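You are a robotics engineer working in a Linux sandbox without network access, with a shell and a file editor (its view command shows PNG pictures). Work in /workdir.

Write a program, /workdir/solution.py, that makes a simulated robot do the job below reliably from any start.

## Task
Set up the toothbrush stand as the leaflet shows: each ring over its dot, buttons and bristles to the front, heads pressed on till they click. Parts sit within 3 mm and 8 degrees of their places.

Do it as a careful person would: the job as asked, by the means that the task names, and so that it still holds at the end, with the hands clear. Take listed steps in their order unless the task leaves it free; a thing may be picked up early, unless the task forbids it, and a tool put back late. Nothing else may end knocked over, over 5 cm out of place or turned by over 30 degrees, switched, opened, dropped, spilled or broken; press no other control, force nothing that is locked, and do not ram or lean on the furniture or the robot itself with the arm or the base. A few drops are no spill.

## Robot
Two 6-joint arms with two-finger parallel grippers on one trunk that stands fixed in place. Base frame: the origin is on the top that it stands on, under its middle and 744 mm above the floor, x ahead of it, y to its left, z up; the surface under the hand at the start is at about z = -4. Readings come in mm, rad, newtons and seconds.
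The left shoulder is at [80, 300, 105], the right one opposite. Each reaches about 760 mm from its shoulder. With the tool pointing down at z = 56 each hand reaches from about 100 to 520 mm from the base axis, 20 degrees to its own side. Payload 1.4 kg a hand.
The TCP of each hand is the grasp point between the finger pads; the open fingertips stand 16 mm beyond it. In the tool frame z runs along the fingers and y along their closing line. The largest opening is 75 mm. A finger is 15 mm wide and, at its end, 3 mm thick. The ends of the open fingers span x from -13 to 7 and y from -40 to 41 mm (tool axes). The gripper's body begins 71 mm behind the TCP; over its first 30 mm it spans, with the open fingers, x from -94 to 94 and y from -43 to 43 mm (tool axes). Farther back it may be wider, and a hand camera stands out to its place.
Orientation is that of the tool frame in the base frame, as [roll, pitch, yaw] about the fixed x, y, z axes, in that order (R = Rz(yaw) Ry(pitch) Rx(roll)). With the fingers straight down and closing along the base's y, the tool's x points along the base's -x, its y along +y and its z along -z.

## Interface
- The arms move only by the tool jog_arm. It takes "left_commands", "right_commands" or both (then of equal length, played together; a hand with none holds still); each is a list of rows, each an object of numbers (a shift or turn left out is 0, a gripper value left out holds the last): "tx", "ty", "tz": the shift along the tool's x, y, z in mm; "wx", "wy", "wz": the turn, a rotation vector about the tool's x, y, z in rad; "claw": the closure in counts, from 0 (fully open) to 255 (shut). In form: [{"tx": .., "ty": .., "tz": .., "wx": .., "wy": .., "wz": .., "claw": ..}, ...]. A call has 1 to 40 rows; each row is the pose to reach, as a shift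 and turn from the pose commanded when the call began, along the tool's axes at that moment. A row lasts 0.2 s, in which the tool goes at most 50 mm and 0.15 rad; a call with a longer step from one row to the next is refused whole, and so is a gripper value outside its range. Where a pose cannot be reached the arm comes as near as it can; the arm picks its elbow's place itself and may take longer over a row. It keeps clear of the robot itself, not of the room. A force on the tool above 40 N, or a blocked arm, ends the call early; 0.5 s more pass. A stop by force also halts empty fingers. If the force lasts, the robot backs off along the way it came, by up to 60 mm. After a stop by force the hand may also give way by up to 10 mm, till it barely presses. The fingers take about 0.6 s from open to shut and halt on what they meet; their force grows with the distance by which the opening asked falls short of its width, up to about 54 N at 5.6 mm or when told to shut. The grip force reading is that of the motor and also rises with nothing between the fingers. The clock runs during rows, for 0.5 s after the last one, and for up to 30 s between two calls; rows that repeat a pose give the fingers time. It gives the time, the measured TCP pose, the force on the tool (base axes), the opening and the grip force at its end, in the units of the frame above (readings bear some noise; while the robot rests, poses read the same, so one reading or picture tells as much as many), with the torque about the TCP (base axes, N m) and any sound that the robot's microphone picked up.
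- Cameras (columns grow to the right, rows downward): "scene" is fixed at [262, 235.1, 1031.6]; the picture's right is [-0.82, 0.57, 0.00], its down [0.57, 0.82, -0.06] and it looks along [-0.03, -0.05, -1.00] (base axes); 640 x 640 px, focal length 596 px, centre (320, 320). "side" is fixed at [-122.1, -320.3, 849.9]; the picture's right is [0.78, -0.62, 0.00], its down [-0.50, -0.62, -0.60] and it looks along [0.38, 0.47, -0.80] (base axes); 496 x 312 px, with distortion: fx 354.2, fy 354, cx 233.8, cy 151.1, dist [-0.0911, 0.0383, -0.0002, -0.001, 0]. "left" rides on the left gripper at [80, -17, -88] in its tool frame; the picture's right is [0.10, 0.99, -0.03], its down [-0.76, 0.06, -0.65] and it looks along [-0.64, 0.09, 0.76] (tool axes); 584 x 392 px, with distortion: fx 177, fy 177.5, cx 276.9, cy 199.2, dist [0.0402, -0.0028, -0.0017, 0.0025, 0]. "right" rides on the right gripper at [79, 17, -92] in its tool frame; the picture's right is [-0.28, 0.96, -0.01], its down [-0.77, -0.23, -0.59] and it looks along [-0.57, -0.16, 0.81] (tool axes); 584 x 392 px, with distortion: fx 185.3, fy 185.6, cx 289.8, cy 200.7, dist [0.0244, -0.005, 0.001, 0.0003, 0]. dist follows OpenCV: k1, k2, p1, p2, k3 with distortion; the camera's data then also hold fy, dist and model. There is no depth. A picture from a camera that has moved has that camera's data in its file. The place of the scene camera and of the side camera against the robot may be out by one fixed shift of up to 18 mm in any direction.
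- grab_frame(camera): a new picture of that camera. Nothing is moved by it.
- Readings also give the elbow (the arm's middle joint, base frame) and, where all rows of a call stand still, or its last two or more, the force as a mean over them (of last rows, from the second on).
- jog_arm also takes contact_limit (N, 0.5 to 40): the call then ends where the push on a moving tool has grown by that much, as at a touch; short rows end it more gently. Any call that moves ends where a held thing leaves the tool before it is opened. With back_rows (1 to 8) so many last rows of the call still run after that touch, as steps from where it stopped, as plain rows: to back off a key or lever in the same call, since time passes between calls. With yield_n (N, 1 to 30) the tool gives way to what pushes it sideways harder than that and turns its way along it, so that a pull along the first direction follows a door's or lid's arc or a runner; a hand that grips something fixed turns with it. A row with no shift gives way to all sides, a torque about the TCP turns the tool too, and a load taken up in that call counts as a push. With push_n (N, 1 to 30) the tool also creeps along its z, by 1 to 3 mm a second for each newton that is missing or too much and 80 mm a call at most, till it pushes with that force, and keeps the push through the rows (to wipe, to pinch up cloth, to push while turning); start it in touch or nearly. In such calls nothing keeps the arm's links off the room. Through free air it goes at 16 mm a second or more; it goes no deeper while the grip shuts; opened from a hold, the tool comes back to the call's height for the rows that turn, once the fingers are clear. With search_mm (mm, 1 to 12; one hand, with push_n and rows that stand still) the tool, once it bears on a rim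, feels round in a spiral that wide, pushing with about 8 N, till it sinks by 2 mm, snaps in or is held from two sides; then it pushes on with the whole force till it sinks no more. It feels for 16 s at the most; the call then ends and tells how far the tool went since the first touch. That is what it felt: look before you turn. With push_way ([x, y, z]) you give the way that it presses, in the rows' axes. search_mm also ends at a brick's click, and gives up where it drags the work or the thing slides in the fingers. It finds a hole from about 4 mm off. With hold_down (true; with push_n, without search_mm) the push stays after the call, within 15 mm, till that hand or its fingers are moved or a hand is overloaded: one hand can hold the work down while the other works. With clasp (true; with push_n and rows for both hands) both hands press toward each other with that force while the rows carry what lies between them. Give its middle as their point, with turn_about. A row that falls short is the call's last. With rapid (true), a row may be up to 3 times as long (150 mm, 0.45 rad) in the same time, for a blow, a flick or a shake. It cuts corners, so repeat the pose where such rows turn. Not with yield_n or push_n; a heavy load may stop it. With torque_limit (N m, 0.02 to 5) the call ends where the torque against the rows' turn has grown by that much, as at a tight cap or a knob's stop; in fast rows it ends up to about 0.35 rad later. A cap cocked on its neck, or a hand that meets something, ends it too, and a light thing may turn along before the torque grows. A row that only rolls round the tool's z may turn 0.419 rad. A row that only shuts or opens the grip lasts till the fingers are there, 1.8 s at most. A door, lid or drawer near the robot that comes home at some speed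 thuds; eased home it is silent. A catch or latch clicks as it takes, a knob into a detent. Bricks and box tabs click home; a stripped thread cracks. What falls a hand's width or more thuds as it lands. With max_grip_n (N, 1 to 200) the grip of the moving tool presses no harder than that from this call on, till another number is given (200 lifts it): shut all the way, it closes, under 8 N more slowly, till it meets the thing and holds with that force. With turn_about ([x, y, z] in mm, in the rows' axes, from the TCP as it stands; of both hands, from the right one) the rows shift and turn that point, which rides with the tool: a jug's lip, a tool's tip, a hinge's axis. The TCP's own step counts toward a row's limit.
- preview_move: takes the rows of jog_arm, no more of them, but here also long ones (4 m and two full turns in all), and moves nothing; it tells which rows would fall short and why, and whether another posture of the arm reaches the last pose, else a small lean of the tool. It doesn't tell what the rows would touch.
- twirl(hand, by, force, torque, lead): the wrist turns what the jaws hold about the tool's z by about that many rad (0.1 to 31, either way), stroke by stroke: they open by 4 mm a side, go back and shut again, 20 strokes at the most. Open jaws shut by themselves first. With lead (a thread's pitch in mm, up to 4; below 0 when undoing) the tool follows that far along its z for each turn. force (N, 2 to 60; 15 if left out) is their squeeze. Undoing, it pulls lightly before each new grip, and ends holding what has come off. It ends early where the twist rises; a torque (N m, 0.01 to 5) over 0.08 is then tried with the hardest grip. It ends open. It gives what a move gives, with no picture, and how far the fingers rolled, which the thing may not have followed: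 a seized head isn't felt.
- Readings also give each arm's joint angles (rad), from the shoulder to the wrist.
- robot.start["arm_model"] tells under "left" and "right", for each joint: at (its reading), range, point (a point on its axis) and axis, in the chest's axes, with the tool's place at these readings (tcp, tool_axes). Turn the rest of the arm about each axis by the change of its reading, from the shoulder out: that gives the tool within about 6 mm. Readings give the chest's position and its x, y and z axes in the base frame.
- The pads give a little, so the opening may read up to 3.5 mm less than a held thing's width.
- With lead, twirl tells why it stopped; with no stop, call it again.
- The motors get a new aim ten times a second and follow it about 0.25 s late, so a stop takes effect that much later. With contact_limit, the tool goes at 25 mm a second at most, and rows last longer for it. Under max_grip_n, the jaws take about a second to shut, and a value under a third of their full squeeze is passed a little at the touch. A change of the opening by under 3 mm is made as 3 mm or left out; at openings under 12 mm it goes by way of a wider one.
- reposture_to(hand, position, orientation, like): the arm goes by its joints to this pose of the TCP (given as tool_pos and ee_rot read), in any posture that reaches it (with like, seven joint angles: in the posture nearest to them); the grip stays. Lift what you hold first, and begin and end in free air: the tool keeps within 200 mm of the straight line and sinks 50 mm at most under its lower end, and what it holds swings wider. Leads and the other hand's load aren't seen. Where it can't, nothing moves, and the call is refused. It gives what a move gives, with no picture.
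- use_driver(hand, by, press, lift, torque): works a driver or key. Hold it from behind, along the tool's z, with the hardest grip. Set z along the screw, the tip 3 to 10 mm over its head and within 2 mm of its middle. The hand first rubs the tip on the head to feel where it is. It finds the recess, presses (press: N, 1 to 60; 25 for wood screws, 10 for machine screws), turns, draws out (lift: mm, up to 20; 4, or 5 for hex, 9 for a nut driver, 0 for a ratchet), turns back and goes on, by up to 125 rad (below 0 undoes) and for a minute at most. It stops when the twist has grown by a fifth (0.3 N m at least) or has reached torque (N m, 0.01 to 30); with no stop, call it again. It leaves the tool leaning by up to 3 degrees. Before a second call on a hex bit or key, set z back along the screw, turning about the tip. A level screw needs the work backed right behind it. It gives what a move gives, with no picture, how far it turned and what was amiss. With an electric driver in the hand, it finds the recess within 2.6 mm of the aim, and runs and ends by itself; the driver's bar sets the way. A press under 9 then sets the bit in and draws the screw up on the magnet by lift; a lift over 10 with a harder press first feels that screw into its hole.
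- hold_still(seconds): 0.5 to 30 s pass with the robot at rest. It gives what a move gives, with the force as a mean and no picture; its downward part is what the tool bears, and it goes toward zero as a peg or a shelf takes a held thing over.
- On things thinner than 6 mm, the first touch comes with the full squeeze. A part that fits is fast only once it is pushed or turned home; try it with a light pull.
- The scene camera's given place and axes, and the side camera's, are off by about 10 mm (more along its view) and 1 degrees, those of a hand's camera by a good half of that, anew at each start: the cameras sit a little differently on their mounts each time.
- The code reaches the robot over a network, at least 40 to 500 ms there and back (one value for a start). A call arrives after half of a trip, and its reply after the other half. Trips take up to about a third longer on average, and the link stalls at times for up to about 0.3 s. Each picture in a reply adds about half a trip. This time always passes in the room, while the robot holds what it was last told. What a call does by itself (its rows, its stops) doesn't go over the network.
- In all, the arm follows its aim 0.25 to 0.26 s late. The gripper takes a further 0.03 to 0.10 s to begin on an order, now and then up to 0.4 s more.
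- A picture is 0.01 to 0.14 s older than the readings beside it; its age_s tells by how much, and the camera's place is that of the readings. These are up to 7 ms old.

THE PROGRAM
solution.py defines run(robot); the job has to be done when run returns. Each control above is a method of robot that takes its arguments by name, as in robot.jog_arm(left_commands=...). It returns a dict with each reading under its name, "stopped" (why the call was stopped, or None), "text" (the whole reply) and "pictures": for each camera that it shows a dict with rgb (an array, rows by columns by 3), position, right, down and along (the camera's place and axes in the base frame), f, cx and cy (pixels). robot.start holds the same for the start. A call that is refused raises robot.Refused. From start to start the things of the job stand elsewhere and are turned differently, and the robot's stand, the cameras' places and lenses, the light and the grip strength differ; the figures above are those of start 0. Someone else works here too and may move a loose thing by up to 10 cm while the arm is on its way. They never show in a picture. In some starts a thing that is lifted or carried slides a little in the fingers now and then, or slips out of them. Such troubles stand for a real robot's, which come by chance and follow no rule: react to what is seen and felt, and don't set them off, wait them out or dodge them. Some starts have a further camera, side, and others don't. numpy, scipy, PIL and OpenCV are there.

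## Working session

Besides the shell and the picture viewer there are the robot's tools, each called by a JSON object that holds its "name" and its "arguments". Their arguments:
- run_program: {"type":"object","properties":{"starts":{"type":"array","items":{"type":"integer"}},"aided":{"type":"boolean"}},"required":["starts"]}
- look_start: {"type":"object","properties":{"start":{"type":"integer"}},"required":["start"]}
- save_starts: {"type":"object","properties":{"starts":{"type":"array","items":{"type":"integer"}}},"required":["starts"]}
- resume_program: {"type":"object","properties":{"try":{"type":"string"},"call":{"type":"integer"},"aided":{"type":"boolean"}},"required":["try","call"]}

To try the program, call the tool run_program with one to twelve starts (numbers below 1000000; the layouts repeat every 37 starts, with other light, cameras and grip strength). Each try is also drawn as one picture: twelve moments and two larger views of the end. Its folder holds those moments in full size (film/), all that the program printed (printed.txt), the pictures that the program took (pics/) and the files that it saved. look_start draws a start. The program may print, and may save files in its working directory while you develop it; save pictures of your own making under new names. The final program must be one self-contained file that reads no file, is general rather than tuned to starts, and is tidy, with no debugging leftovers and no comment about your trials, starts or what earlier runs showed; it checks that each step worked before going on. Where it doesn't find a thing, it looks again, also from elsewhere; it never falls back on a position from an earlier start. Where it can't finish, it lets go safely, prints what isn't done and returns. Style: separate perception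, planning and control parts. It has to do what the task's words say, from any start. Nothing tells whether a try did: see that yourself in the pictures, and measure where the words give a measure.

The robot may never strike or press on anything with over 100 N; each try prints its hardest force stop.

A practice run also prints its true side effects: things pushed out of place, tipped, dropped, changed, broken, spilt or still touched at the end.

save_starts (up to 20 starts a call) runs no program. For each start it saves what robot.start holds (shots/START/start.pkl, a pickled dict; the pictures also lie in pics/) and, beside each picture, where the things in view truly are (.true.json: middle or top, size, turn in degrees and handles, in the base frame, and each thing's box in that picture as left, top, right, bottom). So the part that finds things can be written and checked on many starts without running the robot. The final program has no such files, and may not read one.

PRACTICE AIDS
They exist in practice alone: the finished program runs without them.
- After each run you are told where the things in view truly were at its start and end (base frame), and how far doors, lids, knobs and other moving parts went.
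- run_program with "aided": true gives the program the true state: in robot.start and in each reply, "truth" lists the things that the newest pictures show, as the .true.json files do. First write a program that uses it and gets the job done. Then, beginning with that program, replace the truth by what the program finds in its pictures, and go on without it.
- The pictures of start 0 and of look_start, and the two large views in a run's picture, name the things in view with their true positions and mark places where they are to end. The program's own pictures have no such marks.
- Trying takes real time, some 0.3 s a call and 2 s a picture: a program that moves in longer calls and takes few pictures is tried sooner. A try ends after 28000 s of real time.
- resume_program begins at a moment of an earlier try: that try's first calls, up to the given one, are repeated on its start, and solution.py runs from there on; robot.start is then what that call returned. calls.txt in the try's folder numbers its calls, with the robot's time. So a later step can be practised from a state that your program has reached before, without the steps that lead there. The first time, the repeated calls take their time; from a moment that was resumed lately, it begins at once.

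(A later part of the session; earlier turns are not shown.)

```bash
cd /workdir && ls . dev src && wc -l src/*.py && cat src/65_porter.py
```

```text
.:
dev
frozen
pics
runs
shots
solution.py
src
start0

dev:
__pycache__
ba.py
ba_005_start0.pkl
ba_005_start2.pkl
build.py
cache
cal_005_start0.pkl
cal_005_start2.pkl
collect.py
cols.pkl
common.py
drops.py
ed.py
ev.sh
exp1.py
final.py
fiterr.py
fits.pkl
freeze.sh
geo0.py
harness.py
kin.py
lib.py
mem.py
o0.txt
o1.txt
probe.py
probe2.py
show.py
solution_029.py
stub.py
t1.py
t10.py
t100.py
t101.py
t102.py
t103.py
t104.py
t105.py
t106.py
t107.py
t108.py
t109.py
t11.py
t12.py
t13.py
t14.py
t15.py
t16.py
t17.py
t18.py
t19.py
t2.py
t20.py
t21.py
t22.py
t23.py
t24.py
t25.py
t26.py
t27.py
t28.py
t29.py
t3.py
t30.py
t31.py
t32.py
t33.py
t34.py
t35.py
t36.py
t37.py
t38.py
t39.py
t4.py
t40.py
t41.py
t42.py
t43.py
t44.py
t45.py
t46.py
t47.py
t48.py
t49.py
t5.py
t50.py
t51.py
t52.py
t53.py
t54.py
t55.py
t56.py
t57.py
t58.py
t59.py
t6.py
t60.py
t61.py
t62.py
t63.py
t64.py
t65.py
t66.py
t67.py
t68.py
t69.py
t7.py
t70.py
t71.py
t72.py
t73.py
t74.py
t75.py
t76.py
t77.py
t78.py
t79.py
t8.py
t80.py
t81.py
t82.py
t83.py
t84.py
t85.py
t86.py
t87.py
t88.py
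t89.py
t9.py
t90.py
t91.py
t92.py
t93.py
t94.py
t94b.py
tile.py
tr2.py
trace.py

src:
00_base.py
05_things.py
10_robot_shape.py
20_camera.py
21_colour.py
22_edges.py
24_find.py
26_scene.py
30_plan.py
32_grips.py
50_arm.py
60_scout.py
65_porter.py
70_job.py
   213 src/00_base.py
   155 src/05_things.py
    87 src/10_robot_shape.py
   278 src/20_camera.py
    86 src/21_colour.py
    93 src/22_edges.py
   385 src/24_find.py
   193 src/26_scene.py
   210 src/30_plan.py
   278 src/32_grips.py
   263 src/50_arm.py
   233 src/60_scout.py
   192 src/65_porter.py
   157 src/70_job.py
  2823 total


# ======================================================================================
# Control: moving parts
# ======================================================================================

class Porter:
    """Takes parts, carries them and sets them down."""

    NUDGES = ((0, 0), (-2.5, 0), (2.5, 0), (0, 2.3), (0, -2.3), (-4.5, 0), (4.5, 0))
    JAM = np.array([6.0, 6.0, 4.5])
    SWINGS = np.linspace(-0.35, 0.35, 11)

    def __init__(self, rig, scout):
        self.rig, self.scout, self.scene = rig, scout, scout.scene
        self.hold = self.origin = self.lift = self.first_grip = self.seen_grip = None
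        self.openings, self.shifts = [], 0
        self.half_on = self.upside_down = None

    def is_holding(self):
        return 1.5 < self.rig.arm.opening < self.hold.width + 5

    def take(self, part, transfer):
        """Grips a part and lifts it clear."""
        rig, arm = self.rig, self.rig.use(transfer.hand)
        self.hold, tool, tips = transfer.hold, part.pose @ transfer.grip, (0, 0, 12)
        if arm.opening > self.hold.opening + 3:
            arm.set_opening(self.hold.opening)
        rig.travel(standoff(rig.reach(arm, opening=self.hold.opening), tool))
        arm.set_opening(self.hold.opening)
        self.scout.watch()
        arm.settle(shifted(tool, 5 * UP), tips, tries=6)
        miss = arm.settle(tool, tips, 1.2, tries=2)
        if miss > 5:
            raise Trouble(f"the fingers do not get to the {part}")
        view = self.scout.glance()
        debug("at grip", [view], self.scene, part, miss, arm.force)
        seen, likely = self.scene.fit_at_grip(part, view)
        arm.set_opening(-1, max_grip_n=HANDLINGS[part.kind].squeeze)
        debug("gripped", arm.opening, self.hold.width, arm.force)
        if not (self.is_holding() and -8 < arm.opening - self.hold.width < 3.5):
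            self.scout.lose(part)
            self.let_go()
            raise Trouble(f"the fingers missed the {part}")
        rig.held, rig.grip = part, self.hold.squared(invert(likely) @ arm.tool)
        self.first_grip = self.seen_grip = self.hold.squared(invert(seen) @ arm.tool)
        self.origin, self.lift = likely, lift_for(part, self.scene.site)
        self.openings, self.shifts = [arm.opening], 0
        arm.glide(shifted(arm.tool, self.lift * UP))
        debug("lifted", rig.track_held(), part, arm.opening)

    def feel_grip(self):
        """Makes sure that the part is still held. Returns whether a tapered part has slid, as the opening tells."""
        if not self.is_holding():
            raise Trouble(f"the {self.rig.held} has slipped out")
        return self.rig.held.kind.keyed and abs(self.rig.arm.opening - self.openings[-1]) > 0.5

    def check_grip(self, view, gain=0.22):
        """Whether the part has moved in the fingers, by their opening or by a fit that gains enough; notes its place."""
        rig, part, slid = self.rig, self.rig.held, self.feel_grip()
        self.openings.append(rig.arm.opening)
        slides = self.hold.slides(self.openings[0] - self.openings[-1])
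        still = self.scene.fit_in_hand(part, self.seen_grip, view, self.hold.point)
        best = self.scene.fit_in_hand(part, self.first_grip, view, self.hold.point, slides, self.SWINGS)
        moved = slid or best.support > max(still.support + gain, 0.7)
        debug("in hand", [view], self.scene, best, still.support, best.support, slid, moved)
        if moved:
            self.shifts += slid or norm((best.pose - still.pose)[:3, 3]) > 6
            rig.grip = self.seen_grip = self.hold.squared(invert(best.pose) @ view.tool)
            rig.track_held()
        return moved

    def hover(self, goal, height):
        """Carries the held part to above a goal. A long part comes down from higher up, in case it has slid."""
        rig, arm = self.rig, self.rig.arm
        extras = np.linspace(SLIDE * rig.held.kind.keyed, 0, 5)
        postures = arm.calibration.joints_for(shifted(goal @ rig.grip, (height + extras)[:, None] * UP))
        good = (arm.calibration.slack(postures) > 0.03) & (rig.reach(arm).clearance(postures) > 0) | (extras == 0)
        rig.travel(postures[good.argmax()])
        if self.feel_grip():
            self.check_grip(self.scout.glance())
        if extras[good.argmax()]:
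            arm.glide(shifted(goal @ rig.grip, height * UP))

    def lower(self, goal, plunge, entry=np.zeros(3)):
        """Lowers the held part step by step. Where it is held up, the hand eases off and that height is returned."""
        arm, foot = self.rig.arm, invert(self.rig.grip)[:3, 3]
        steps = max(int(plunge / 9.5), plunge > 6) + 2
        heights = np.r_[plunge + 8, plunge + 2.5, np.linspace(plunge - 2, -0.5, steps)[plunge < 3:]]
        for step, height in enumerate(heights):
            aim = shifted(goal @ self.rig.grip, height * UP + entry * (height > plunge / 2))
            arm.glide(aim, 6, foot)
            if step == 1:
                arm.settle(aim, foot, tries=5)
            miss = apply(arm.tool, foot) - apply(aim, foot)
            debug("   lower", height, miss, arm.force)
            if norm(np.maximum(miss, [-99, -99, 0]) * [step > 0, step > 0, 1] / self.JAM) > 1:
                arm.glide(shifted(aim, miss[2] * UP), 6, foot)
                return height + miss[2]
        return 0.0

    def set_down(self, pose, lift=HOVER):
        self.hover(pose, lift)
        if self.shifts:
            self.check_grip(self.scout.glance(), 0.05)
        self.lower(shifted(pose, -2 * bool(self.shifts) * UP), lift - HOVER)
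        self.let_go()

    def sight(self, goal, view):
        """A seat as a picture from above shows it, and the direction of that view."""
        part = self.rig.held
        view.doubt, foot = 0.05, part.pose[:3, 3]
        debug("hover", [view], self.scene, part, self.rig.arm.opening)
        fit = self.scene.fit_stand([view], foot, part)
        if fit.support < 0.4 and self.scene.site not in self.scout.cleared:
            raise Trouble("the stand seems to have been moved")
        shift, ray = (apply(fit.pose, foot) - foot) * (fit.support >= 0.4), unit(foot - view.eye)
        debug("   target", fit.support, fit.seen, shift, shift @ ray)
        return shifted(goal, credible(shift, ray)), heading(ray)

    def insert(self, aim):
        """Whether the held part goes down to where it is aimed at; a head is then pressed until it clicks."""
        part, arm = self.rig.held, self.rig.arm
        handling, loose = HANDLINGS[part.kind], SNAP_TRAVEL * (part.kind is HEAD)
        aim, front = shifted(aim, loose * UP), self.scene.site.pose[:3, 0]
        if self.lower(aim, handling.plunge - loose, handling.entry * front) > handling.catch:
            return False
        debug("down", [self.scout.glance()], self.scene, part)
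        if part.kind is not HEAD:
            return True
        clicked, depth = arm.press_down(aim @ self.rig.grip, HARDEST_PUSH + 6 * (part is self.half_on))
        self.half_on = part if not clicked and 1.5 < depth < 1.5 * SNAP_TRAVEL else None
        if self.half_on:
            raise Trouble(f"the {part} is on its shaft, but has not clicked")
        return clicked

    def seat(self, goal):
        """Puts the held part in its seat. Where that fails, it is lifted and tried again a little aside."""
        rig, part = self.rig, self.rig.held
        height, nudges = HANDLINGS[part.kind].plunge + HOVER, list(self.NUDGES)
        self.hover(goal, height)
        view = self.scout.glance()
        self.check_grip(view)
        goal, direction = self.sight(goal, view)
        for count in range(len(nudges)):
            if self.shifts > {HEAD: 0, HANDLE: 1}.get(part.kind, 3) or self.openings[0] - self.openings[-1] > 4:
                raise Trouble(f"the {part} has slid in the fingers")
            if self.insert(shifted(goal, rot_z(direction) @ np.r_[nudges[0], 0])):
                return self.let_go()
            debug("jam", [self.scout.glance()], self.scene, part)
            rig.arm.glide(shifted(goal @ rig.grip, height * UP))
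            if not self.check_grip(self.scout.glance(), -0.1 if part.kind is CUP else 0.22) or count:
                nudges.pop(0)
        self.upside_down = part if part.kind is COVER else None
        raise Trouble(f"the {part} does not go down")

    def let_go(self):
        """Opens the fingers and draws the hand back."""
        rig, arm = self.rig, self.rig.arm
        rig.track_held()
        rig.held = None
        arm.set_opening(self.hold.opening)
        self.draw_back()

    def draw_back(self):
        arm, reach = self.rig.arm, self.rig.reach(self.rig.arm)
        if reach.clearance(arm.true_joints[None])[0] < 16:
            arm.glide(arm.calibration.tool_at(standoff(reach, arm.tool)))

    def put_back(self):
        """Returns the held part to where it was taken, or stands it on open floor if it is not held as planned."""
        rig, part, reach = self.rig, self.rig.held, self.rig.reach(self.rig.arm)
        if reach.clearance(rig.arm.true_joints[None])[0] < 4:
            rig.arm.glide(shifted(rig.arm.tool, HANDLINGS[part.kind].plunge * UP))
        amiss = part is self.upside_down or self.shifts and part is not self.half_on
        stance = free_stance(part, rig.grip, replace(reach, load=None)) if amiss else None
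        if stance is None:
            self.set_down(self.origin, self.lift)
        else:
            self.set_down(stance)
        if part is self.upside_down:
            part.pose, self.upside_down = end_for_end(part).pose, None

    def abandon(self):
        """Lowers the held part where it is, as far as there is room, and lets go."""
        arm = self.rig.arm
        poses = shifted(arm.tool, -np.arange(0, 300, 3)[:, None] * UP)
        free = np.logical_and.accumulate(self.rig.reach(arm).clearance(arm.calibration.joints_for(poses[1:])) > 0)
        with contextlib.suppress(Trouble):
            arm.glide(poses[free.sum()])
        with contextlib.suppress(Trouble):
            self.let_go()
```

```bash
cd /workdir && cat src/70_job.py
```

```text
# ======================================================================================
# Control: the job
# ======================================================================================

class Job:
    """Brings the parts to their places, step by step."""

    ROUNDS, TRIES_A_ROUND = 3, 4

    def __init__(self, rig, scout):
        self.rig, self.scout, self.scene = rig, scout, scout.scene
        self.porter = Porter(rig, scout)
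        self.places = leaflet_places(self.scene.site, self.scene.parts)
        self.shunned = []

    def plan(self, part, place, accepts=None, without=(), hindered=None):
        reaches = {hand: self.rig.reach(arm, [part, *without]) for hand, arm in self.rig.arms.items()}
        return plan_transfer(part, self.scene.site.spot(place.spot), reaches, accepts, self.shunned, hindered)

    def accepts(self, hand, postures):
        return self.rig.use(hand).accepts(postures)

    def loose_parts(self, place):
        seated = [other.occupant(self.scene) for other in self.places]
        return [part for part in self.scene.parts if place.takes(part) and part not in seated]

    def choose(self, place):
        """The loose part that is the easiest to bring to a place."""
        if not self.loose_parts(place):
            self.scout.search((place.kind, place.colour), self.scene.site.pose[:3, 3], 800)
        if not self.loose_parts(place):
            place.tries += self.TRIES_A_ROUND
            raise Trouble("the part is not in sight")
        return min(self.loose_parts(place), key=lambda part: getattr(self.plan(part, place), "cost", np.inf))

    def verify(self, place, part):
        """Whether a part is down and upright in its place and, if it can still be turned, faces the front."""
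        seat = self.scene.site.spot(place.spot)
        self.scout.inspect(part, seat)
        error = invert(seat) @ part.pose
        turn = heading(error[:3, 0]) * part.kind.keyed
        debug("verify", str(place), error[:3, 3], np.degrees(turn))
        askew = part.kind is not HEAD and (norm(error[:3, 3]) > 6 or error[2, 2] < np.cos(0.1))
        if askew or error[2, 3] > (1.5 if part is self.porter.half_on else 4):
            return False
        part.pose = seat @ make_pose(rot_z(turn))
        return part.kind is not HANDLE or abs(turn) < np.radians(4 if place.tries < 6 else 6.5)

    def make_room(self, part, place):
        """Moves the nearest loose part away from one that cannot be gripped because of its neighbours."""
        neighbours = [(other, home) for home in self.places for other in self.loose_parts(home)
                      if other is not part and norm(other.middle - part.middle) < 140]
        if not neighbours or not self.plan(part, place, self.accepts, [other for other, _ in neighbours]):
            return False
        for other, home in sorted(dict(neighbours).items(), key=lambda row: norm(row[0].middle - part.middle)):
            self.scout.study(other)
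            transfer = self.plan(other, home, self.accepts, hindered=part)
            if transfer:
                debug("plan", "room", str(other), transfer.hand, transfer.cost)
                self.porter.take(other, transfer)
                self.porter.set_down(transfer.goal)
                return True
        return False

    def advance(self, place):
        """Checks what is in a place, or brings a part one move nearer to being right there."""
        part = place.occupant(self.scene)
        if part is None:
            part = self.choose(place)
            self.scout.study(part)
        elif self.verify(place, part):
            place.done, self.scout.cleared = True, []
            return
        transfer = self.plan(part, place, self.accepts)
        if transfer is None:
            if self.make_room(part, place):
                return
            place.tries += 1
            raise Trouble("the part cannot be gripped where it is")
        debug("plan", str(place), transfer.hand, transfer.cost, transfer.to_seat)
        self.porter.take(part, transfer)
        if transfer.to_seat:
            self.porter.seat(transfer.goal)
        else:
            self.porter.set_down(transfer.goal)

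    def recover(self, place):
        """Frees the hand after a step went wrong, and finds out what has changed."""
        self.rig.arm.set_opening()
        self.rig.track_held()
        part, porter, seat = self.rig.held, self.porter, self.scene.site.spot(place.spot)
        if part is None:
            porter.draw_back()
        elif not porter.is_holding():
            if part is not place.occupant(self.scene):
                self.scout.lose(part)
            porter.let_go()
        elif norm((part.pose - seat)[:3, 3]) < (HOVER if part is porter.half_on else HANDLINGS[part.kind].catch):
            porter.let_go()
        else:
            porter.put_back()
            self.scout.locate_stand()
        self.scout.catch_up()

    def attempt(self, place):
        """Tries to advance a place, and to recover where that goes wrong."""
        place.tries += 1
        for step in (self.advance, self.recover, self.recover, self.recover):
            try:
                return step(place)
            except Trouble as trouble:
                print(f"{place}: {trouble}")
                self.shunned.append(self.rig.arm.tool)
        if self.rig.held:
            self.porter.abandon()

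    def work(self):
        for kind, rounds in itertools.product(STEPS, range(1, self.ROUNDS + 1)):
            for place in self.places:
                while (place.kind is kind and not place.done and place.tries < rounds * self.TRIES_A_ROUND
                       and all(other.done for other in place.below)):
                    self.attempt(place)

    def review(self):
        """Looks at the whole stand once more; the topmost parts that do not show count as not done."""
        views = self.scout.look_around(self.scene.site.spot(130 * UP)[:3, 3], 110, [UP] * 3, distance=240)
        debug("review", views, self.scene)
        amiss = [part for view in views for part in self.scene.out_of_place(view)]
        for place in self.places:
            if place.kind in (COVER, CUP) and place.occupant(self.scene) in amiss:
                debug("amiss", str(place))
                place.done = False

    def finish(self):
        """Does the job, and returns the places that are not done."""
        self.work()
        with contextlib.suppress(Trouble):
            self.review()
        self.work()
        return [place for place in self.places if not place.done]


def run(robot):
    rig = Rig(robot)
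    scout = Scout(rig)
    try:
        rig.unfold()
        scout.survey()
    except Trouble as trouble:
        print(f"Nothing is done: {trouble}.")
        return
    left_over = Job(rig, scout).finish()
    with contextlib.suppress(Trouble):
        rig.park()
    print("Not done: " + ", ".join(map(str, left_over)) + "." if left_over else "The toothbrush stand is set up.")
```

```bash
cd /workdir && cat src/26_scene.py
```

```text
# ======================================================================================
# Perception: what is known of the work place
# ======================================================================================

class Scene:
    """The site, the parts found so far, and whatever else stands around."""

    SURE, LIKELY, FAINT = 0.5, 0.3, 0.2

    def __init__(self, site, palette):
        self.site, self.palette = site, palette
        self.kit = ([(CUP, "mint")] * 2 + [(HANDLE, "white")] * 3 + [(HEAD, "white")] * 3 + [(COVER, "blue")] * 3
                    + [(RING, colour) for colour in site.dot_colours])
        self.parts, self.refuted, self.clutter = [], [], []

    def others(self, part):
        return [other for other in self.parts if other is not part]

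    def missing(self):
        wanted = list(self.kit)
        for part in self.parts:
            wanted.remove((part.kind, part.colour))
        return wanted

    def on_stand(self, without=None):
        return [part for part in self.others(without) if self.site.under_stand(part.middle)]

    def forget(self, part):
        if part in self.parts:
            self.parts.remove(part)
            self.refuted.append(part)

    def is_new(self, guess):
        """Whether a guess is of a missing sort, leaves room for the known parts, and has not twice proved wrong."""
        errors = sum(old.kind is guess.kind and norm(old.middle - guess.middle) < 10 for old in self.refuted)
        return ((guess.kind, guess.colour) in self.missing() and errors < 2
                and not self.site.looks_like(guess.colour, guess.middle)
                and not any(guess.overlaps(part) for part in self.parts))

    def guesses(self, views, ground, earlier=()):
        """Where, over a grid of the floor, some pictures might show missing parts; the likeliest come first."""
        found = find_parts(self.missing(), views, self.palette, self.site, self.parts, ground, earlier)
        for guess in filter(self.is_new, found):
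            yield self.settle_on_floor(guess, best_views(views, guess.middle, 8), self.parts)

    def discover(self, views):
        """Adds the missing parts that the pictures show for sure, and returns the doubtful guesses."""
        doubtful, count = [], len(self.parts)
        middle = self.site.pose[1, 3]
        for guess in self.guesses(views, level_grid((-110, middle - 600), (640, middle + 600), 3, 0)):
            if guess.score > self.LIKELY:
                (self.parts if guess.score > self.SURE else doubtful).append(guess)
        return self.discover(views) if self.missing() and len(self.parts) > count else doubtful

    def settle_on_floor(self, part, views, others):
        """The best of the ways in which a part can rest where it was seen: either end up, or lying either way."""
        others = [other for other in others if not other.overlaps(part)]
        choices = []
        for way in ways_round(part):
            axis = way.pose[:3, 2]
            turn = lying_turn(way.kind, heading(axis)) if way.lying else rot_x(np.pi * (axis[2] < 0))
            way = replace(way, pose=resting_pose(way, turn, np.r_[way.middle[:2], self.site.floor(way.middle)]))
            choices.append(fit_part(way, views, self.palette, others, resting_freedom(way)))
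        return max(choices, key=lambda choice: choice.score - 0.1 * (choice.pose[2, 2] < -0.7))

    def reconsider(self, fit, views, others):
        """A doubtful fit, or a clearly better one that lies a little aside or leans on something."""
        if fit.score > self.SURE + 0.1:
            return fit
        size = np.sqrt(fit.kind.radius * max(fit.shape.middle[2], fit.kind.radius))
        aside = align_freely(fit, views, self.palette, others, (6, 6, 0), 0)
        fits = [(0, fit), (0.03, fit_part(aside, views, self.palette, others, resting_freedom(aside)))]
        for start in ways_round(fit)[:1 + fit.lying]:
            leaning = align_freely(start, views, self.palette, others, 0.7 * size, 0.2)
            leaning = fit_part(leaning, views, self.palette, others, np.diag([2, 2, 2, 0.05, 0.05, 0.05]))
            fits.append((0.03, self.settle_on_floor(leaning, views, others)))
            if abs(leaning.pose[2, 2]) < np.cos(0.12) and self.site.height_of(leaning) > -4:
                fits.append((0.15, leaning))
        return max(fits, key=lambda row: row[1].score - row[0])[1]

    def refine(self, fit, views, others):
        """A fit to close-ups, thought over, and turned as a cover's mouth or an upright head's bristles show."""
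        fit = self.reconsider(fit, views, others)
        if fit.kind is COVER and fit.lying:
            return find_mouth(fit, views)
        if fit.kind is not HEAD or fit.lying:
            return fit
        fit = sharpen(find_bristles(fit, views), views, self.palette, others, np.diag([1, 1, 0.5, 0, 0, 0.03]))
        return follow_bristles(fit, views)

    def levelling(self, views):
        """The small turn of all that was seen which makes the floor level and the handles plumb."""
        centre = self.site.pose[:3, 3]
        rows = [[0, 1 / 0.005, 0, 0], [0, 0, 1 / 0.003, 0]]
        for part in self.parts:
            sway = 0.03 * (part.kind is HANDLE and not part.lying)
            pose = fit_outline(part.shape, part.pose, best_views(views, part.middle, 12),
                               np.diag([3, 3, 3, sway, sway, 0.1]), self.others(part), 2.5).pose
            rise = self.site.height_of(replace(part, pose=pose))
            rows.append(np.r_[1, (part.middle - centre)[:2], rise] / 0.7)
            if sway:
                rows += list(np.c_[np.eye(3)[1:], -pose[:2, 2]] / 0.004)
        rows, weights = np.array(rows), np.ones((len(rows), 1))
        for _ in range(5):
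            plane = np.linalg.lstsq(weights * rows[:, :3], weights * rows[:, 3:])[0]
            weights = (1 + (rows[:, :3] @ plane - rows[:, 3:]) ** 2 / 4) ** -0.5
        return turned_about(centre, [-plane[2, 0], plane[1, 0], 0])

    def refit(self, views):
        site = self.site
        site.pose = site.board_pose = fit_outline(site.shape, site.pose, best_views(views, site.pose[:3, 3], 14),
                                                  np.diag([2, 2, 2, 0, 0, 0.02]), reach=2).pose
        self.parts = [self.settle_on_floor(part, best_views(views, part.middle, 8), self.parts) for part in self.parts]

    def out_of_place(self, view):
        """The parts that a picture should show plainly, but does not."""
        gone = []
        for part in self.parts:
            points = apply(part.pose, part.shape.outline(unapply(part.pose, view.eye), marks=False)[0])
            if (view.pixel_size(part.middle) < 1.8 and len(points) > 5
                    and open_to_view(view, points, self.others(part)).mean() > 0.6
                    and sharpen(part, [view], self.palette, self.others(part), 2 * np.eye(6, 3)).score < self.FAINT):
                gone.append(part)
        return gone

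    def fit_at_seat(self, part, seat, views):
        """The best fit of a part that is in its seat, or stuck at some height over it."""
        others, freedom = self.others(part), np.diag([1, 1, 1.5, 0.005, 0.005, 0.2 * part.kind.keyed])
        home = replace(part, pose=make_pose(rot_z(heading(part.pose[:3, 0])), seat[:3, 3]))
        if part.kind is HANDLE:
            home = face_forward(home, views, others)
        fits = [sharpen(replace(home, pose=shifted(home.pose, rise * UP)), views, self.palette, others, freedom)
                for rise in (0, 9, 18)]
        return max(fits, key=lambda fit: fit.score + 0.07 * (fit is fits[0]))

    def fit_at_grip(self, part, view):
        """The pose in which a part shows between the open fingers, and the pose that it is likely to have."""
        view.doubt = 0.05
        fit = fit_outline(part.shape, part.pose, [view], 3 * np.eye(6, 3), self.others(part), 5)
        shift, large = (fit.pose - part.pose)[:3, 3] * (min(fit.support, fit.seen) > 0.55), part.shape.middle[2] > 25
        return shifted(part.pose, shift), shifted(part.pose, credible(shift, unit(part.middle - view.eye), 0.35 * large))

    def fit_in_hand(self, held, grip, view, point, slides=(0,), swings=(0,)):
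        """The best fit of a held part that, from some grip, has slid down by one of some ways and swung about a point."""
        part, others = replace(held, pose=view.tool @ invert(grip)), self.others(held)
        hinge, pivot, view.doubt = view.tool[:3, 1], apply(part.pose, point), 0.5
        turns = (0.03 * hinge, 0.015 * np.cross(hinge, UP), 0.1 * (part.kind is HANDLE) * part.pose[:3, 2])
        freedom = np.column_stack([np.eye(6, 3) * [1, 1, 2]]
                                  + [np.r_[np.cross(turn, part.middle - pivot), turn] for turn in turns])
        fits = [(sharpen(replace(part, pose=turned_about(pivot, swing * hinge) @ shifted(part.pose, -slide * UP)),
                         [view], self.palette, others, freedom), swing) for slide in slides for swing in swings]
        return max(fits, key=lambda row: row[0].support + 0.4 * row[0].contrast - 0.2 * abs(row[1]))[0]

    def fit_stand(self, views, pivot, held=None, doubt=1.3):
        """Fits the stand with all that is on it; the pose of the fit is its motion."""
        return fit_outline(Group(self.site, self.on_stand(held)), np.eye(4), views,
                           np.diag([doubt, doubt, 1.3, 0.003, 0.003, doubt / 400]), [held] * bool(held), 2 + doubt, pivot)

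    def move_stand(self, pose):
        """Takes the stand, with all that is on it, to a new place on the board."""
        level = make_pose(rot_z(heading(pose[:3, 0])), np.r_[pose[:2, 3], self.site.pose[2, 3]])
        motion = level @ invert(self.site.pose)
        for thing in self.on_stand() + [self.site]:
            thing.pose = motion @ thing.pose

    def map_clutter(self, views, landmarks):
        """Notes, as outlines with heights, the leaflet, the board's holders and pegs, and other things nearby."""
        site, level = self.site, self.site.pose[2, 3]
        local = unapply(site.pose, landmarks)
        loose = np.array([norm(landmarks[:, :2] - part.middle[:2]) < 45 for part in self.parts]).any(0)
        raised = (local[:, 2] > 15) & ~loose
        behind = raised & (site.inside_board(landmarks) > 0) & (local[:, 0] < -190)
        self.clutter = [(point + circle(35, 0, around(8)), point[2] + 15)
                        for point in landmarks[raised & ~site.in_work_area(landmarks) & ~behind]]
        self.clutter += [(part.middle + circle(20, 0, around(12)), level + 13) for part in self.parts
                         if part.kind is HANDLE and not part.lying]
        corner = np.array([site.board_edges[0], site.board_edges[2], 0])
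        pegs = corner + site.scale * (PEGS_FROM_BOARD_CORNER[:, None] + circle(*PEG_SIZE, around(8)))
        self.clutter += [(peg, peg[0, 2]) for peg in apply(site.board_pose, pegs)]
        slope, foot = stats.siegelslopes(local[behind, 0], local[behind, 2])
        sheet = local[behind & (abs(local[:, 0] - foot - slope * local[:, 2]) < 5)]
        left, right = sheet[:, 1].min() - 35, sheet[:, 1].max() + 35
        for height in np.arange(0, sheet[:, 2].max() + 30, 6):
            strip = itertools.product((foot + slope * height, foot + slope * height - 150), (left, right), (0,))
            self.clutter.append((apply(site.pose, list(strip)), level + height + 6))
        ground = level_grid((-110, site.pose[1, 3] - 660), (640, site.pose[1, 3] + 660), 6, level + 15)
        tints, counts = common_tints(views, ground)
        cloth = ndimage.binary_opening((self.palette.likeness("blue", tints) > 0.5) & (counts > 0), iterations=4)
        depths = 6 * ndimage.distance_transform_edt(cloth)
        self.clutter += [(point + circle(5, 0, around(4)), level + min(15 + depth, 60))
                         for point, depth in zip(ground[cloth], depths[cloth])]
```

```bash
cd /workdir && cat src/60_scout.py src/50_arm.py
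```

```text
# ======================================================================================
# Control: looking around
# ======================================================================================

class Scout:
    """Moves the cameras about and keeps the scene up to date."""

    LOWEST = 90.0

    def __init__(self, rig):
        self.rig = rig
        self.scene = None
        self.overview = []
        self.suspects, self.cleared, self.lost = [], [], []

    def tour(self, hand, postures):
        arm = self.rig.arm = self.rig.arms[hand]
        views = []
        for joints in postures:
            arm.follow([joints], stride=45)
            views.append(self.rig.look())
            self.rig.mask(views[-1], 12)
        arm.follow([READY], stride=45)
        return views

    def calibrate(self):
        rig = self.rig
        landmarks = calibrate_arms(self.overview, {hand: arm.calibration for hand, arm in rig.arms.items()})
        for arm in rig.arms.values():
            arm.shape = ArmShape(arm.kinematics, arm.calibration.mount)
        for view in self.overview:
            view.doubt = 0.25
            rig.mask(view, 2)
        return landmarks

    def find_site(self):
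        """Starts the scene afresh if the overview shows the stand."""
        palette = Palette(self.overview, {hand: arm.shape for hand, arm in self.rig.arms.items()})
        for view in self.overview:
            palette.balance(view)
        site = find_stand(self.overview, palette)
        if site:
            find_board(self.overview, palette, site)
            self.scene = Scene(site, palette)
            self.rig.terrain = Terrain(self.scene)

    def survey(self):
        """Looks at the whole work place from high up, calibrates the arms on it and finds the things."""
        rig = self.rig
        for spread in (1.0, 0.8, 0.6):
            for hand in HANDS:
                self.overview += self.tour(hand, (READY + spread * (TOUR - READY)) * MIRRORS[hand])
            self.calibrate()
            self.find_site()
            if self.scene:
                break
        else:
            raise Trouble("the stand is not in sight")
        for hand, arm in rig.arms.items():
            postures = SIDE_TOUR * MIRRORS[hand]
            useful = self.scene.site.inside_board(arm.calibration.tool_at(postures)[:, :3, 3]) > -150
            self.overview += self.tour(hand, postures[useful & (rig.reach(arm).clearance(postures) > 16)])
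        landmarks = self.calibrate()
        self.find_site()
        scene = self.scene
        doubtful = scene.discover(self.overview)
        motion = scene.levelling(self.overview)
        for thing in self.overview + scene.parts + doubtful:
            thing.pose = motion @ thing.pose
        for arm in rig.arms.values():
            arm.calibration.levelling = motion
        scene.refit(self.overview)
        scene.parts += filter(scene.is_new, doubtful)
        scene.map_clutter(self.overview, apply(motion, landmarks))
        rig.terrain = Terrain(scene)
        for guess in filter(rig.terrain.buries, doubtful):
            scene.forget(guess)
        debug("survey", self.overview, scene, *scene.parts)
        rig.choose_berths()

    def glance(self):
        view = self.rig.look()
        self.scene.palette.balance(view)
        self.rig.track_held()
        return view

    def look_at(self, target, size, wanted, earlier, distance=110.0):
        """A picture of a ball around a target, from near a wanted direction but not from those of earlier ones."""
        def liking(offsets):
            directions = unit(offsets)
            repeats = sum(np.maximum(directions @ unit(view.eye - target) - 0.6, 0) for view in earlier)
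            return 1.5 * abs(np.log(norm(offsets) / distance)) + 2 * (1 - directions @ wanted) + 4 * repeats

        rig, choices = self.rig, []
        for hand, arm in rig.arms.items():
            cost, joints = rig.reach(arm).viewpoint(arm.lens(), arm.true_joints, target, size, liking, self.LOWEST)
            choices.append((cost + 0.5 * (arm is not rig.arm), hand, joints))
        cost, hand, joints = min(choices, key=lambda choice: choice[0])
        if joints is None:
            raise Trouble("no camera can get a clear view")
        rig.use(hand)
        rig.travel(joints)
        return self.glance()

    def look_around(self, target, size, directions, earlier=(), distance=110.0):
        views = []
        for wanted in directions:
            views.append(self.look_at(target, size, unit(wanted), [*earlier, *views], distance))
        return views

    def close_ups(self, part, earlier=()):
        """Two pictures of a part from different sides, chosen to show which way it faces."""
        target, size, directions = part.middle, part.shape.middle[2] + 8, [UP, UP]
        if part.kind is HANDLE:
            target, size, directions = apply(part.pose, 95 * UP), 55, [part.pose[:3, 0] * [1, 1, 0] + 0.6 * UP] * 2
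        elif part.kind is HEAD:
            target, size = apply(part.pose, 50 * UP), 32
        elif part.kind is COVER and part.lying:
            directions = [0.7 * UP + end * part.pose[:3, 2] for end in (1, -1)]
        return self.look_around(target, size, directions, earlier, 150 if part.kind is CUP else 110)

    def examine(self, part, fit, least=Scene.LIKELY):
        """Fits a part to close-ups, with more of them in doubt. A part that they do not show counts as lost."""
        views, others = [], self.scene.others(part)
        neighbours = [other for other in others if other not in self.scene.on_stand() and not other.overlaps(part)]
        for needed in (max(Scene.SURE - 0.05, least), least):
            views += self.close_ups(part, views)
            debug("examine", views, self.scene, part)
            fresh = self.scene.refine(fit(views), views, others)
            debug("   found", fresh)
            if fresh.score > needed and not any(map(fresh.overlaps, neighbours)):
                return fresh
        self.lose(part)
        raise Trouble(f"the {part} is not where it should be")

    def study(self, part, least=Scene.LIKELY):
        """Looks closely at a loose part."""
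        fresh = self.examine(part, lambda views: self.scene.settle_on_floor(part, views, self.scene.parts), least)
        shift = part.middle - fresh.middle
        part.pose = shifted(fresh.pose, 0.3 * shift * (norm(shift) < 3))

    def inspect(self, part, seat):
        """Looks closely at a part that was put in a seat."""
        part.pose = self.examine(part, lambda views: self.scene.fit_at_seat(part, seat, views)).pose

    def lose(self, part):
        self.scene.forget(part)
        self.lost.append(part)

    def suspect(self, view):
        """Notes the loose parts that a picture does not show in their places."""
        settled = self.suspects + self.cleared + self.scene.on_stand()
        self.suspects += [part for part in self.scene.out_of_place(view) if part not in settled]

    def watch(self):
        """Checks, from where the hand is, that no loose part has been moved."""
        view = self.glance()
        debug("watch", [view], self.scene)
        self.suspect(view)
        if self.suspects:
            raise Trouble(f"the {self.suspects[0]} seems to have been moved")

    def study_suspects(self):
        while self.suspects:
            self.cleared.append(self.suspects.pop())
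            if self.cleared[-1] in self.scene.parts:
                with contextlib.suppress(Trouble):
                    self.study(self.cleared[-1])

    def catch_up(self):
        """Looks after the parts that seem to have moved, and for those that were lost."""
        self.study_suspects()
        while self.lost:
            part = self.lost.pop()
            self.search((part.kind, part.colour), part.middle, 250)

    def confirm(self, guesses, least):
        """Takes the best of some guesses for parts, where close-ups bear them out; returns the weaker ones."""
        guesses = sorted(guesses, key=lambda guess: -guess.score)
        strong = [guess for guess in guesses if guess.score > least]
        for guess in itertools.islice(filter(self.scene.is_new, strong), 5):
            debug("   guess", guess)
            self.scene.parts.append(guess)
            try:
                self.study(guess, Scene.SURE)
            except Trouble:
                self.scene.forget(guess)
                self.lost = [part for part in self.lost if part is not guess]
        return guesses[len(strong):]

    def scan(self, spot, earlier):
        """Adds two pictures of a spot to some earlier ones; returns the latest, and the guesses that they allow."""
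        scene = self.scene
        views = earlier[-6:] + self.look_around(spot, 70, [UP] * 2, earlier[-2:], 190)
        self.suspect(views[-1])
        self.study_suspects()
        debug("search", views, scene, spot.round())
        guesses = scene.guesses(views, level_grid(spot[:2] - 150, spot[:2] + 150, 2.5, 0), self.overview)
        return views, [scene.reconsider(guess, best_views(views, guess.middle, 4), scene.parts)
                       for guess in guesses if guess.score > 0.12 and not self.rig.terrain.buries(guess)]

    def search(self, sort, near, radius):
        """Looks ever farther around a point, until no part of some sort is missing."""
        site, views, doubtful = self.scene.site, [], []
        offsets = level_grid((-960, -960), (961, 961), 160, 0).reshape(-1, 3)
        spots = near + np.array(sorted(offsets[norm(offsets) < radius], key=norm))
        spots[:, 2] = site.floor(spots) + 10
        spots = spots[site.in_work_area(spots) & (spots[:, 0] > -60) & (spots[:, 0] < 620)]
        for spot in [*spots[:1], *spots]:
            if sort not in self.scene.missing():
                return
            with contextlib.suppress(Trouble):
                views, guesses = self.scan(spot, views)
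                doubtful += self.confirm(guesses, Scene.SURE + 0.12)
        self.confirm(doubtful, Scene.LIKELY + 0.1)

    def locate_stand(self):
        """Finds out whether the stand has moved."""
        scene, site = self.scene, self.scene.site
        views = self.look_around(site.spot(40 * UP)[:3, 3], 100, [UP] * 4, distance=260)
        debug("stand", views, scene)
        fit = scene.fit_stand(views, site.pose[:3, 3], doubt=5)
        found = find_stand(views, scene.palette) if fit.support < 0.5 else None
        if found:
            scene.move_stand(found.pose)
            fit = scene.fit_stand(views, site.pose[:3, 3], doubt=5)
        debug("   stand", fit.support, (fit.pose @ site.pose - site.pose)[:3, 3])
        if fit.support >= 0.5:
            scene.move_stand(fit.pose @ site.pose)
        self.rig.terrain = Terrain(scene)
        self.cleared.append(site)


# ======================================================================================
# Control: the arms
# ======================================================================================

class Arm:
    """Moves one soft arm. Tool poses that go in and out are true ones, not those of the motors."""

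    ROWS_PER_CALL = 40
    USUAL_DRAG = 1e-3 * np.array([[6, 9, 12, 11, 10, 8], [-6, -10, -13, -14, -10, -8]])

    def __init__(self, robot, hand):
        self.robot, self.hand = robot, hand
        self.kinematics = Kinematics(robot.start, hand)
        self.reading = robot.start
        self.command, self.anchored = self.joints, False
        self.first_picture = robot.start["pictures"].get(hand) or self.picture()
        self.calibration = ArmCalibration(self.kinematics, invert(self.read_pose) @ View(hand, self.first_picture).pose)
        self.shape = ArmShape(self.kinematics, self.calibration.mount)
        self.drag = self.USUAL_DRAG

    @property
    def read_pose(self):
        rotation = Rotation.from_euler("xyz", self.reading[self.hand + "_ee_rot"]).as_matrix()
        return make_pose(rotation, self.reading[self.hand + "_tool_pos"])

    @property
    def joints(self):
        return self.kinematics.solve(self.read_pose)

    @property
    def true_joints(self):
        return self.calibration.true_joints(Posture(self.joints, self.command - self.joints))

    @property
    def tool(self):
        return self.calibration.tool_at(self.true_joints)

    @property
    def opening(self):
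        return self.reading[self.hand + "_gripper_width"]

    def picture(self):
        return self.robot.grab_frame(camera=self.hand)["pictures"][self.hand]

    def clouds(self, joints=None):
        """The arm as convex clouds of points, in its present posture or another."""
        joints = self.true_joints if joints is None else joints
        pieces = self.shape.whole(joints, self.calibration.tool_at(joints), self.opening)
        return [apply(pose, hull.rim) for hull, pose in pieces]

    def lens(self):
        """What the camera can see past the fingers, in the tool's frame."""
        view = View(self.hand, self.first_picture)
        view.pose = self.calibration.mount
        view.block([apply(pose, hull.rim) for hull, pose in self.shape.hand(np.eye(4), self.opening)], 3)
        return view

    def anchor(self, commands=()):
        """Makes the commanded pose known, by asking outright for one of some motor postures or the present one."""
        self.command, self.anchored = self.joints, False
        for command in [*commands, self.joints]:
            pose = self.kinematics.pose(command)
            with contextlib.suppress(self.robot.Refused):
                self.reading = self.robot.reposture_to(
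                    hand=self.hand, position=pose[:3, 3].tolist(), like=self.reading[self.hand + "_joint angles"],
                    orientation=Rotation.from_matrix(pose[:3, :3]).as_euler("xyz").tolist())
                self.command, self.anchored = command, True
                return

    def rows_for(self, commands, opening=None):
        steps = invert(self.kinematics.pose(self.command)) @ self.kinematics.pose(commands)
        claw = {} if opening is None else {"claw": float(np.clip((76 - opening) / 0.3, 0, 255))}
        return {self.hand + "_commands": [dict(zip(("tx", "ty", "tz", "wx", "wy", "wz"), row), **claw)
                                          for row in np.hstack([steps[:, :3, 3], rot_log(steps[:, :3, :3])]).tolist()]}

    def accepts(self, postures):
        """Whether the robot would let the arm into some postures, coming from above."""
        commands = self.calibration.motor_joints(np.array(postures))
        stops = [self.command, np.r_[self.command[0], READY[1:]], np.r_[commands[0, 0], READY[1:]], commands[0]]
        way = np.vstack([np.linspace(first, last, 12)[1:] for first, last in itertools.pairwise(stops)])
        try:
            reply = self.robot.preview_move(**self.rows_for(np.vstack([way, commands])))
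        except self.robot.Refused:
            return False
        short = re.search(r"fall short: row ([\d, ]+)", reply["text"])
        return not short or int(short[1].split(",")[-1]) <= len(way)

    def play(self, commands, opening=None, **options):
        """Sends motor postures, one a row."""
        for first in range(0, len(commands), self.ROWS_PER_CALL):
            way = np.array([self.command, *commands[first:first + self.ROWS_PER_CALL]])
            try:
                self.reading = self.robot.jog_arm(**self.rows_for(way[1:], opening), **options)
            except self.robot.Refused as refusal:
                raise Trouble(f"a move of the {self.hand} arm was refused: {refusal}") from None
            self.command = way[-1]
            reasons = [text for key, text in self.reading.items() if text and (key == "stopped" or "out of reach" in key)]
            if reasons:
                reached = norm((way - self.joints) * Reach.LEVERS).argmin()
                self.anchor(way[max(reached - 1, 0)::-1][:2])
                raise Trouble(f"the {self.hand} arm was stopped: {reasons[0]}")

    def rows_between(self, first, last, stride):
        """Postures from one to another, so spaced that the tool goes one stride in each row."""
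        poses = self.kinematics.pose(np.linspace(first, last, 9))
        steps = invert(poses[:-1]) @ poses[1:]
        length = 8 * np.maximum(norm(steps[:, :3, 3]), 330 * norm(rot_log(steps[:, :3, :3]))).max()
        return list(np.linspace(first, last, int(max(length, 250 * abs(last - first).max()) / stride) + 2)[1:])

    def command_for(self, target, motion):
        """The motor command that brings the true joints to a target against their friction."""
        share = np.clip(0.5 + motion / 0.003, 0, 1)
        pull = share * self.drag[0] + (1 - share) * self.drag[1]
        return 2 * target - self.calibration.true_joints(Posture(target, pull)) + pull

    def follow(self, waypoints, stride=35.0, pause=0):
        """Moves through true joint postures, and learns the joints' friction from where it ends."""
        here, command, rows = self.true_joints, self.command, []
        for target in waypoints:
            motion, here = target - here, target
            rows += [command] * pause * bool(rows) + self.rows_between(command, self.command_for(target, motion), stride)
            command = rows[-1]
        self.play(rows + [command] * 3)
        surprise = np.clip(self.command - self.joints - self.drag, -0.012, 0.012) * [motion > 0.004, motion < -0.004]
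        self.drag = self.USUAL_DRAG * np.clip((self.drag + 0.4 * surprise) / self.USUAL_DRAG, 0.25, 1.7)

    def settle(self, tool, point=(0, 0, 0), tolerance=0.8, tries=7):
        """Nudges the tool until a point that rides with it is where the tool pose asks; returns the miss."""
        for left in range(tries, -1, -1):
            miss = norm((apply(self.tool, point) - apply(tool, point)) * [1, 1, 0.7])
            turn = norm(rot_log(self.tool[:3, :3].T @ tool[:3, :3]))
            if not left or max(miss, 50 * turn) < tolerance or miss > 5 and left < tries - 1:
                return miss
            self.glide(tool)
            tolerance *= 1.15

    def glide(self, tool, stride=12.0, point=(0, 0, 0)):
        """Moves to a tool pose so that a point that rides with the tool goes straight."""
        rider = make_pose(position=point)
        here, there = self.tool @ rider, tool @ rider
        length = max(norm(there[:3, 3] - here[:3, 3]), 150 * norm(rot_log(here[:3, :3].T @ there[:3, :3])))
        poses = blend(here, there, np.linspace(0, 1, int(length / 12) + 2)[1:]) @ invert(rider)
        waypoints = self.calibration.joints_for(poses)
        if self.calibration.slack(waypoints).min() < 0:
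            raise Trouble(f"a straight move is out of the {self.hand} arm's reach")
        self.follow(waypoints, stride)

    def set_opening(self, opening=None, **options):
        """Moves the fingers; with no opening given, they are only given the time to come to rest."""
        try:
            self.play([self.command] * 3, opening, **options)
        except Trouble:
            self.anchor()
            self.play([self.command] * 3, opening, **options)

    def press_down(self, tool, most):
        """Bears down harder and harder over a tool pose until something clicks or gives way, then eases off.

        Returns whether the click came, and how far the tool sank.
        """
        trim, push, depth, clicked, easing = np.zeros(6), 3.0, -np.inf, False, False
        while push > -3:
            torques = self.kinematics.bearing(self.true_joints, max(push, 0))
            bent = self.true_joints + 0.7 * self.calibration.sag * torques
            height = self.calibration.tool_at(bent)[2, 3] - tool[2, 3]
            error = self.calibration.joints_for(shifted(tool, height * UP)) - bent
            easing |= not np.isfinite(error).all()
            trim += 0.6 * np.nan_to_num(error)
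            try:
                self.play([self.joints + np.nan_to_num(error) + trim - torques / self.kinematics.STIFFNESS] * 2)
            except Trouble:
                easing = True
            clicked |= any(sound in str(self.reading.get("heard")) for sound in ("snap", "click"))
            depth = depth if easing else max(depth, -height)
            easing |= clicked or push >= most or depth > 1.5 * SNAP_TRAVEL
            debug("   press", push, self.force, depth, clicked)
            push += -4 if easing else 3
        return clicked, depth


class Rig:
    """Both arms. One works at a time, while the other waits folded over its own foot."""

    NARROW, ARM_GAP = 14.0, 112.0

    def __init__(self, robot):
        self.arms = {hand: Arm(robot, hand) for hand in HANDS}
        self.arm = self.arms["left"]
        self.berths = {hand: READY for hand in HANDS}
        self.terrain = None
        self.held, self.grip = None, None

    def other(self, arm):
        return self.arms[HANDS[arm.hand == "left"]]

    def unfold(self):
        """Lifts the hands from where they start, and folds the arms."""
        for arm in self.arms.values():
            position = arm.tool[:3, 3]
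            outward = unit((position - arm.kinematics.base) * [1, 1, 0])
            tipped = turned_about(position, 0.55 * np.cross(outward, UP)) @ arm.tool
            arm.glide(shifted(tipped, (255 - position[2]) * UP), stride=20)
            arm.anchor()
            arm.set_opening(self.NARROW)
            arm.follow([np.r_[arm.true_joints[0], READY[1:]], READY], stride=45)

    def look(self):
        arm = self.arm
        view = View(arm.hand, arm.picture())
        joints = arm.kinematics.solve(view.pose @ invert(arm.calibration.stated_mount))
        view.posture, view.opening = Posture(joints, arm.command - joints), arm.opening
        view.pose = arm.calibration.tool_at(arm.calibration.true_joints(view.posture)) @ arm.calibration.mount
        self.mask(view, 2)
        return view

    def mask(self, view, margin):
        """Marks where the robot shows in a picture."""
        arm = self.arms[view.name]
        view.tool = view.pose @ invert(arm.calibration.mount)
        own = arm.shape.hand(view.tool, view.opening) + arm.shape.limbs(arm.calibration.true_joints(view.posture))
        view.block([apply(pose, hull.rim) for hull, pose in own] + self.other(arm).clouds(), margin)

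    def reach(self, arm, without=(), opening=None):
        """What an arm can do among the known things, with what it holds, while the other arm is in its berth."""
        parts = [part for part in self.terrain.scene.parts if part not in (*without, self.held)]
        load = None
        if self.held not in (None, *without) and arm is self.arm:
            load = unapply(self.grip, self.held.shape.rims().reshape(-1, 3))
        other, padding = self.other(arm), circle(self.ARM_GAP, self.ARM_GAP, around(8))[:, None]
        clouds = [np.vstack(cloud + padding) for cloud in other.clouds(self.berths[other.hand])]
        return Reach(arm.calibration, arm.shape, self.terrain.with_things(parts, clouds), opening or arm.opening, load)

    def track_held(self):
        if self.held:
            self.held.pose = self.arm.tool @ invert(self.grip)

    def travel(self, joints):
        arm = self.arm
        arm.follow(self.reach(arm).path(arm.true_joints, joints), 25 if self.held else 38, pause=1)
        if not arm.anchored:
            arm.anchor()

    def choose_berths(self):
        """Turns each folded arm aside, as far as no wall is near."""
        for hand, arm in self.arms.items():
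            postures = np.linspace(ASIDE, READY, 5) * MIRRORS[hand]
            self.berths[hand] = postures[np.minimum(self.reach(arm).clearance(postures), 22).argmax()]
            self.arm = arm
            self.park()

    def park(self):
        berth = self.berths[self.arm.hand]
        if abs(self.arm.true_joints - berth).max() > 0.05:
            self.travel(berth)

    def use(self, hand):
        if hand != self.arm.hand:
            self.park()
            self.arm = self.arms[hand]
            self.arm.anchor([self.arm.command])
        return self.arm
```

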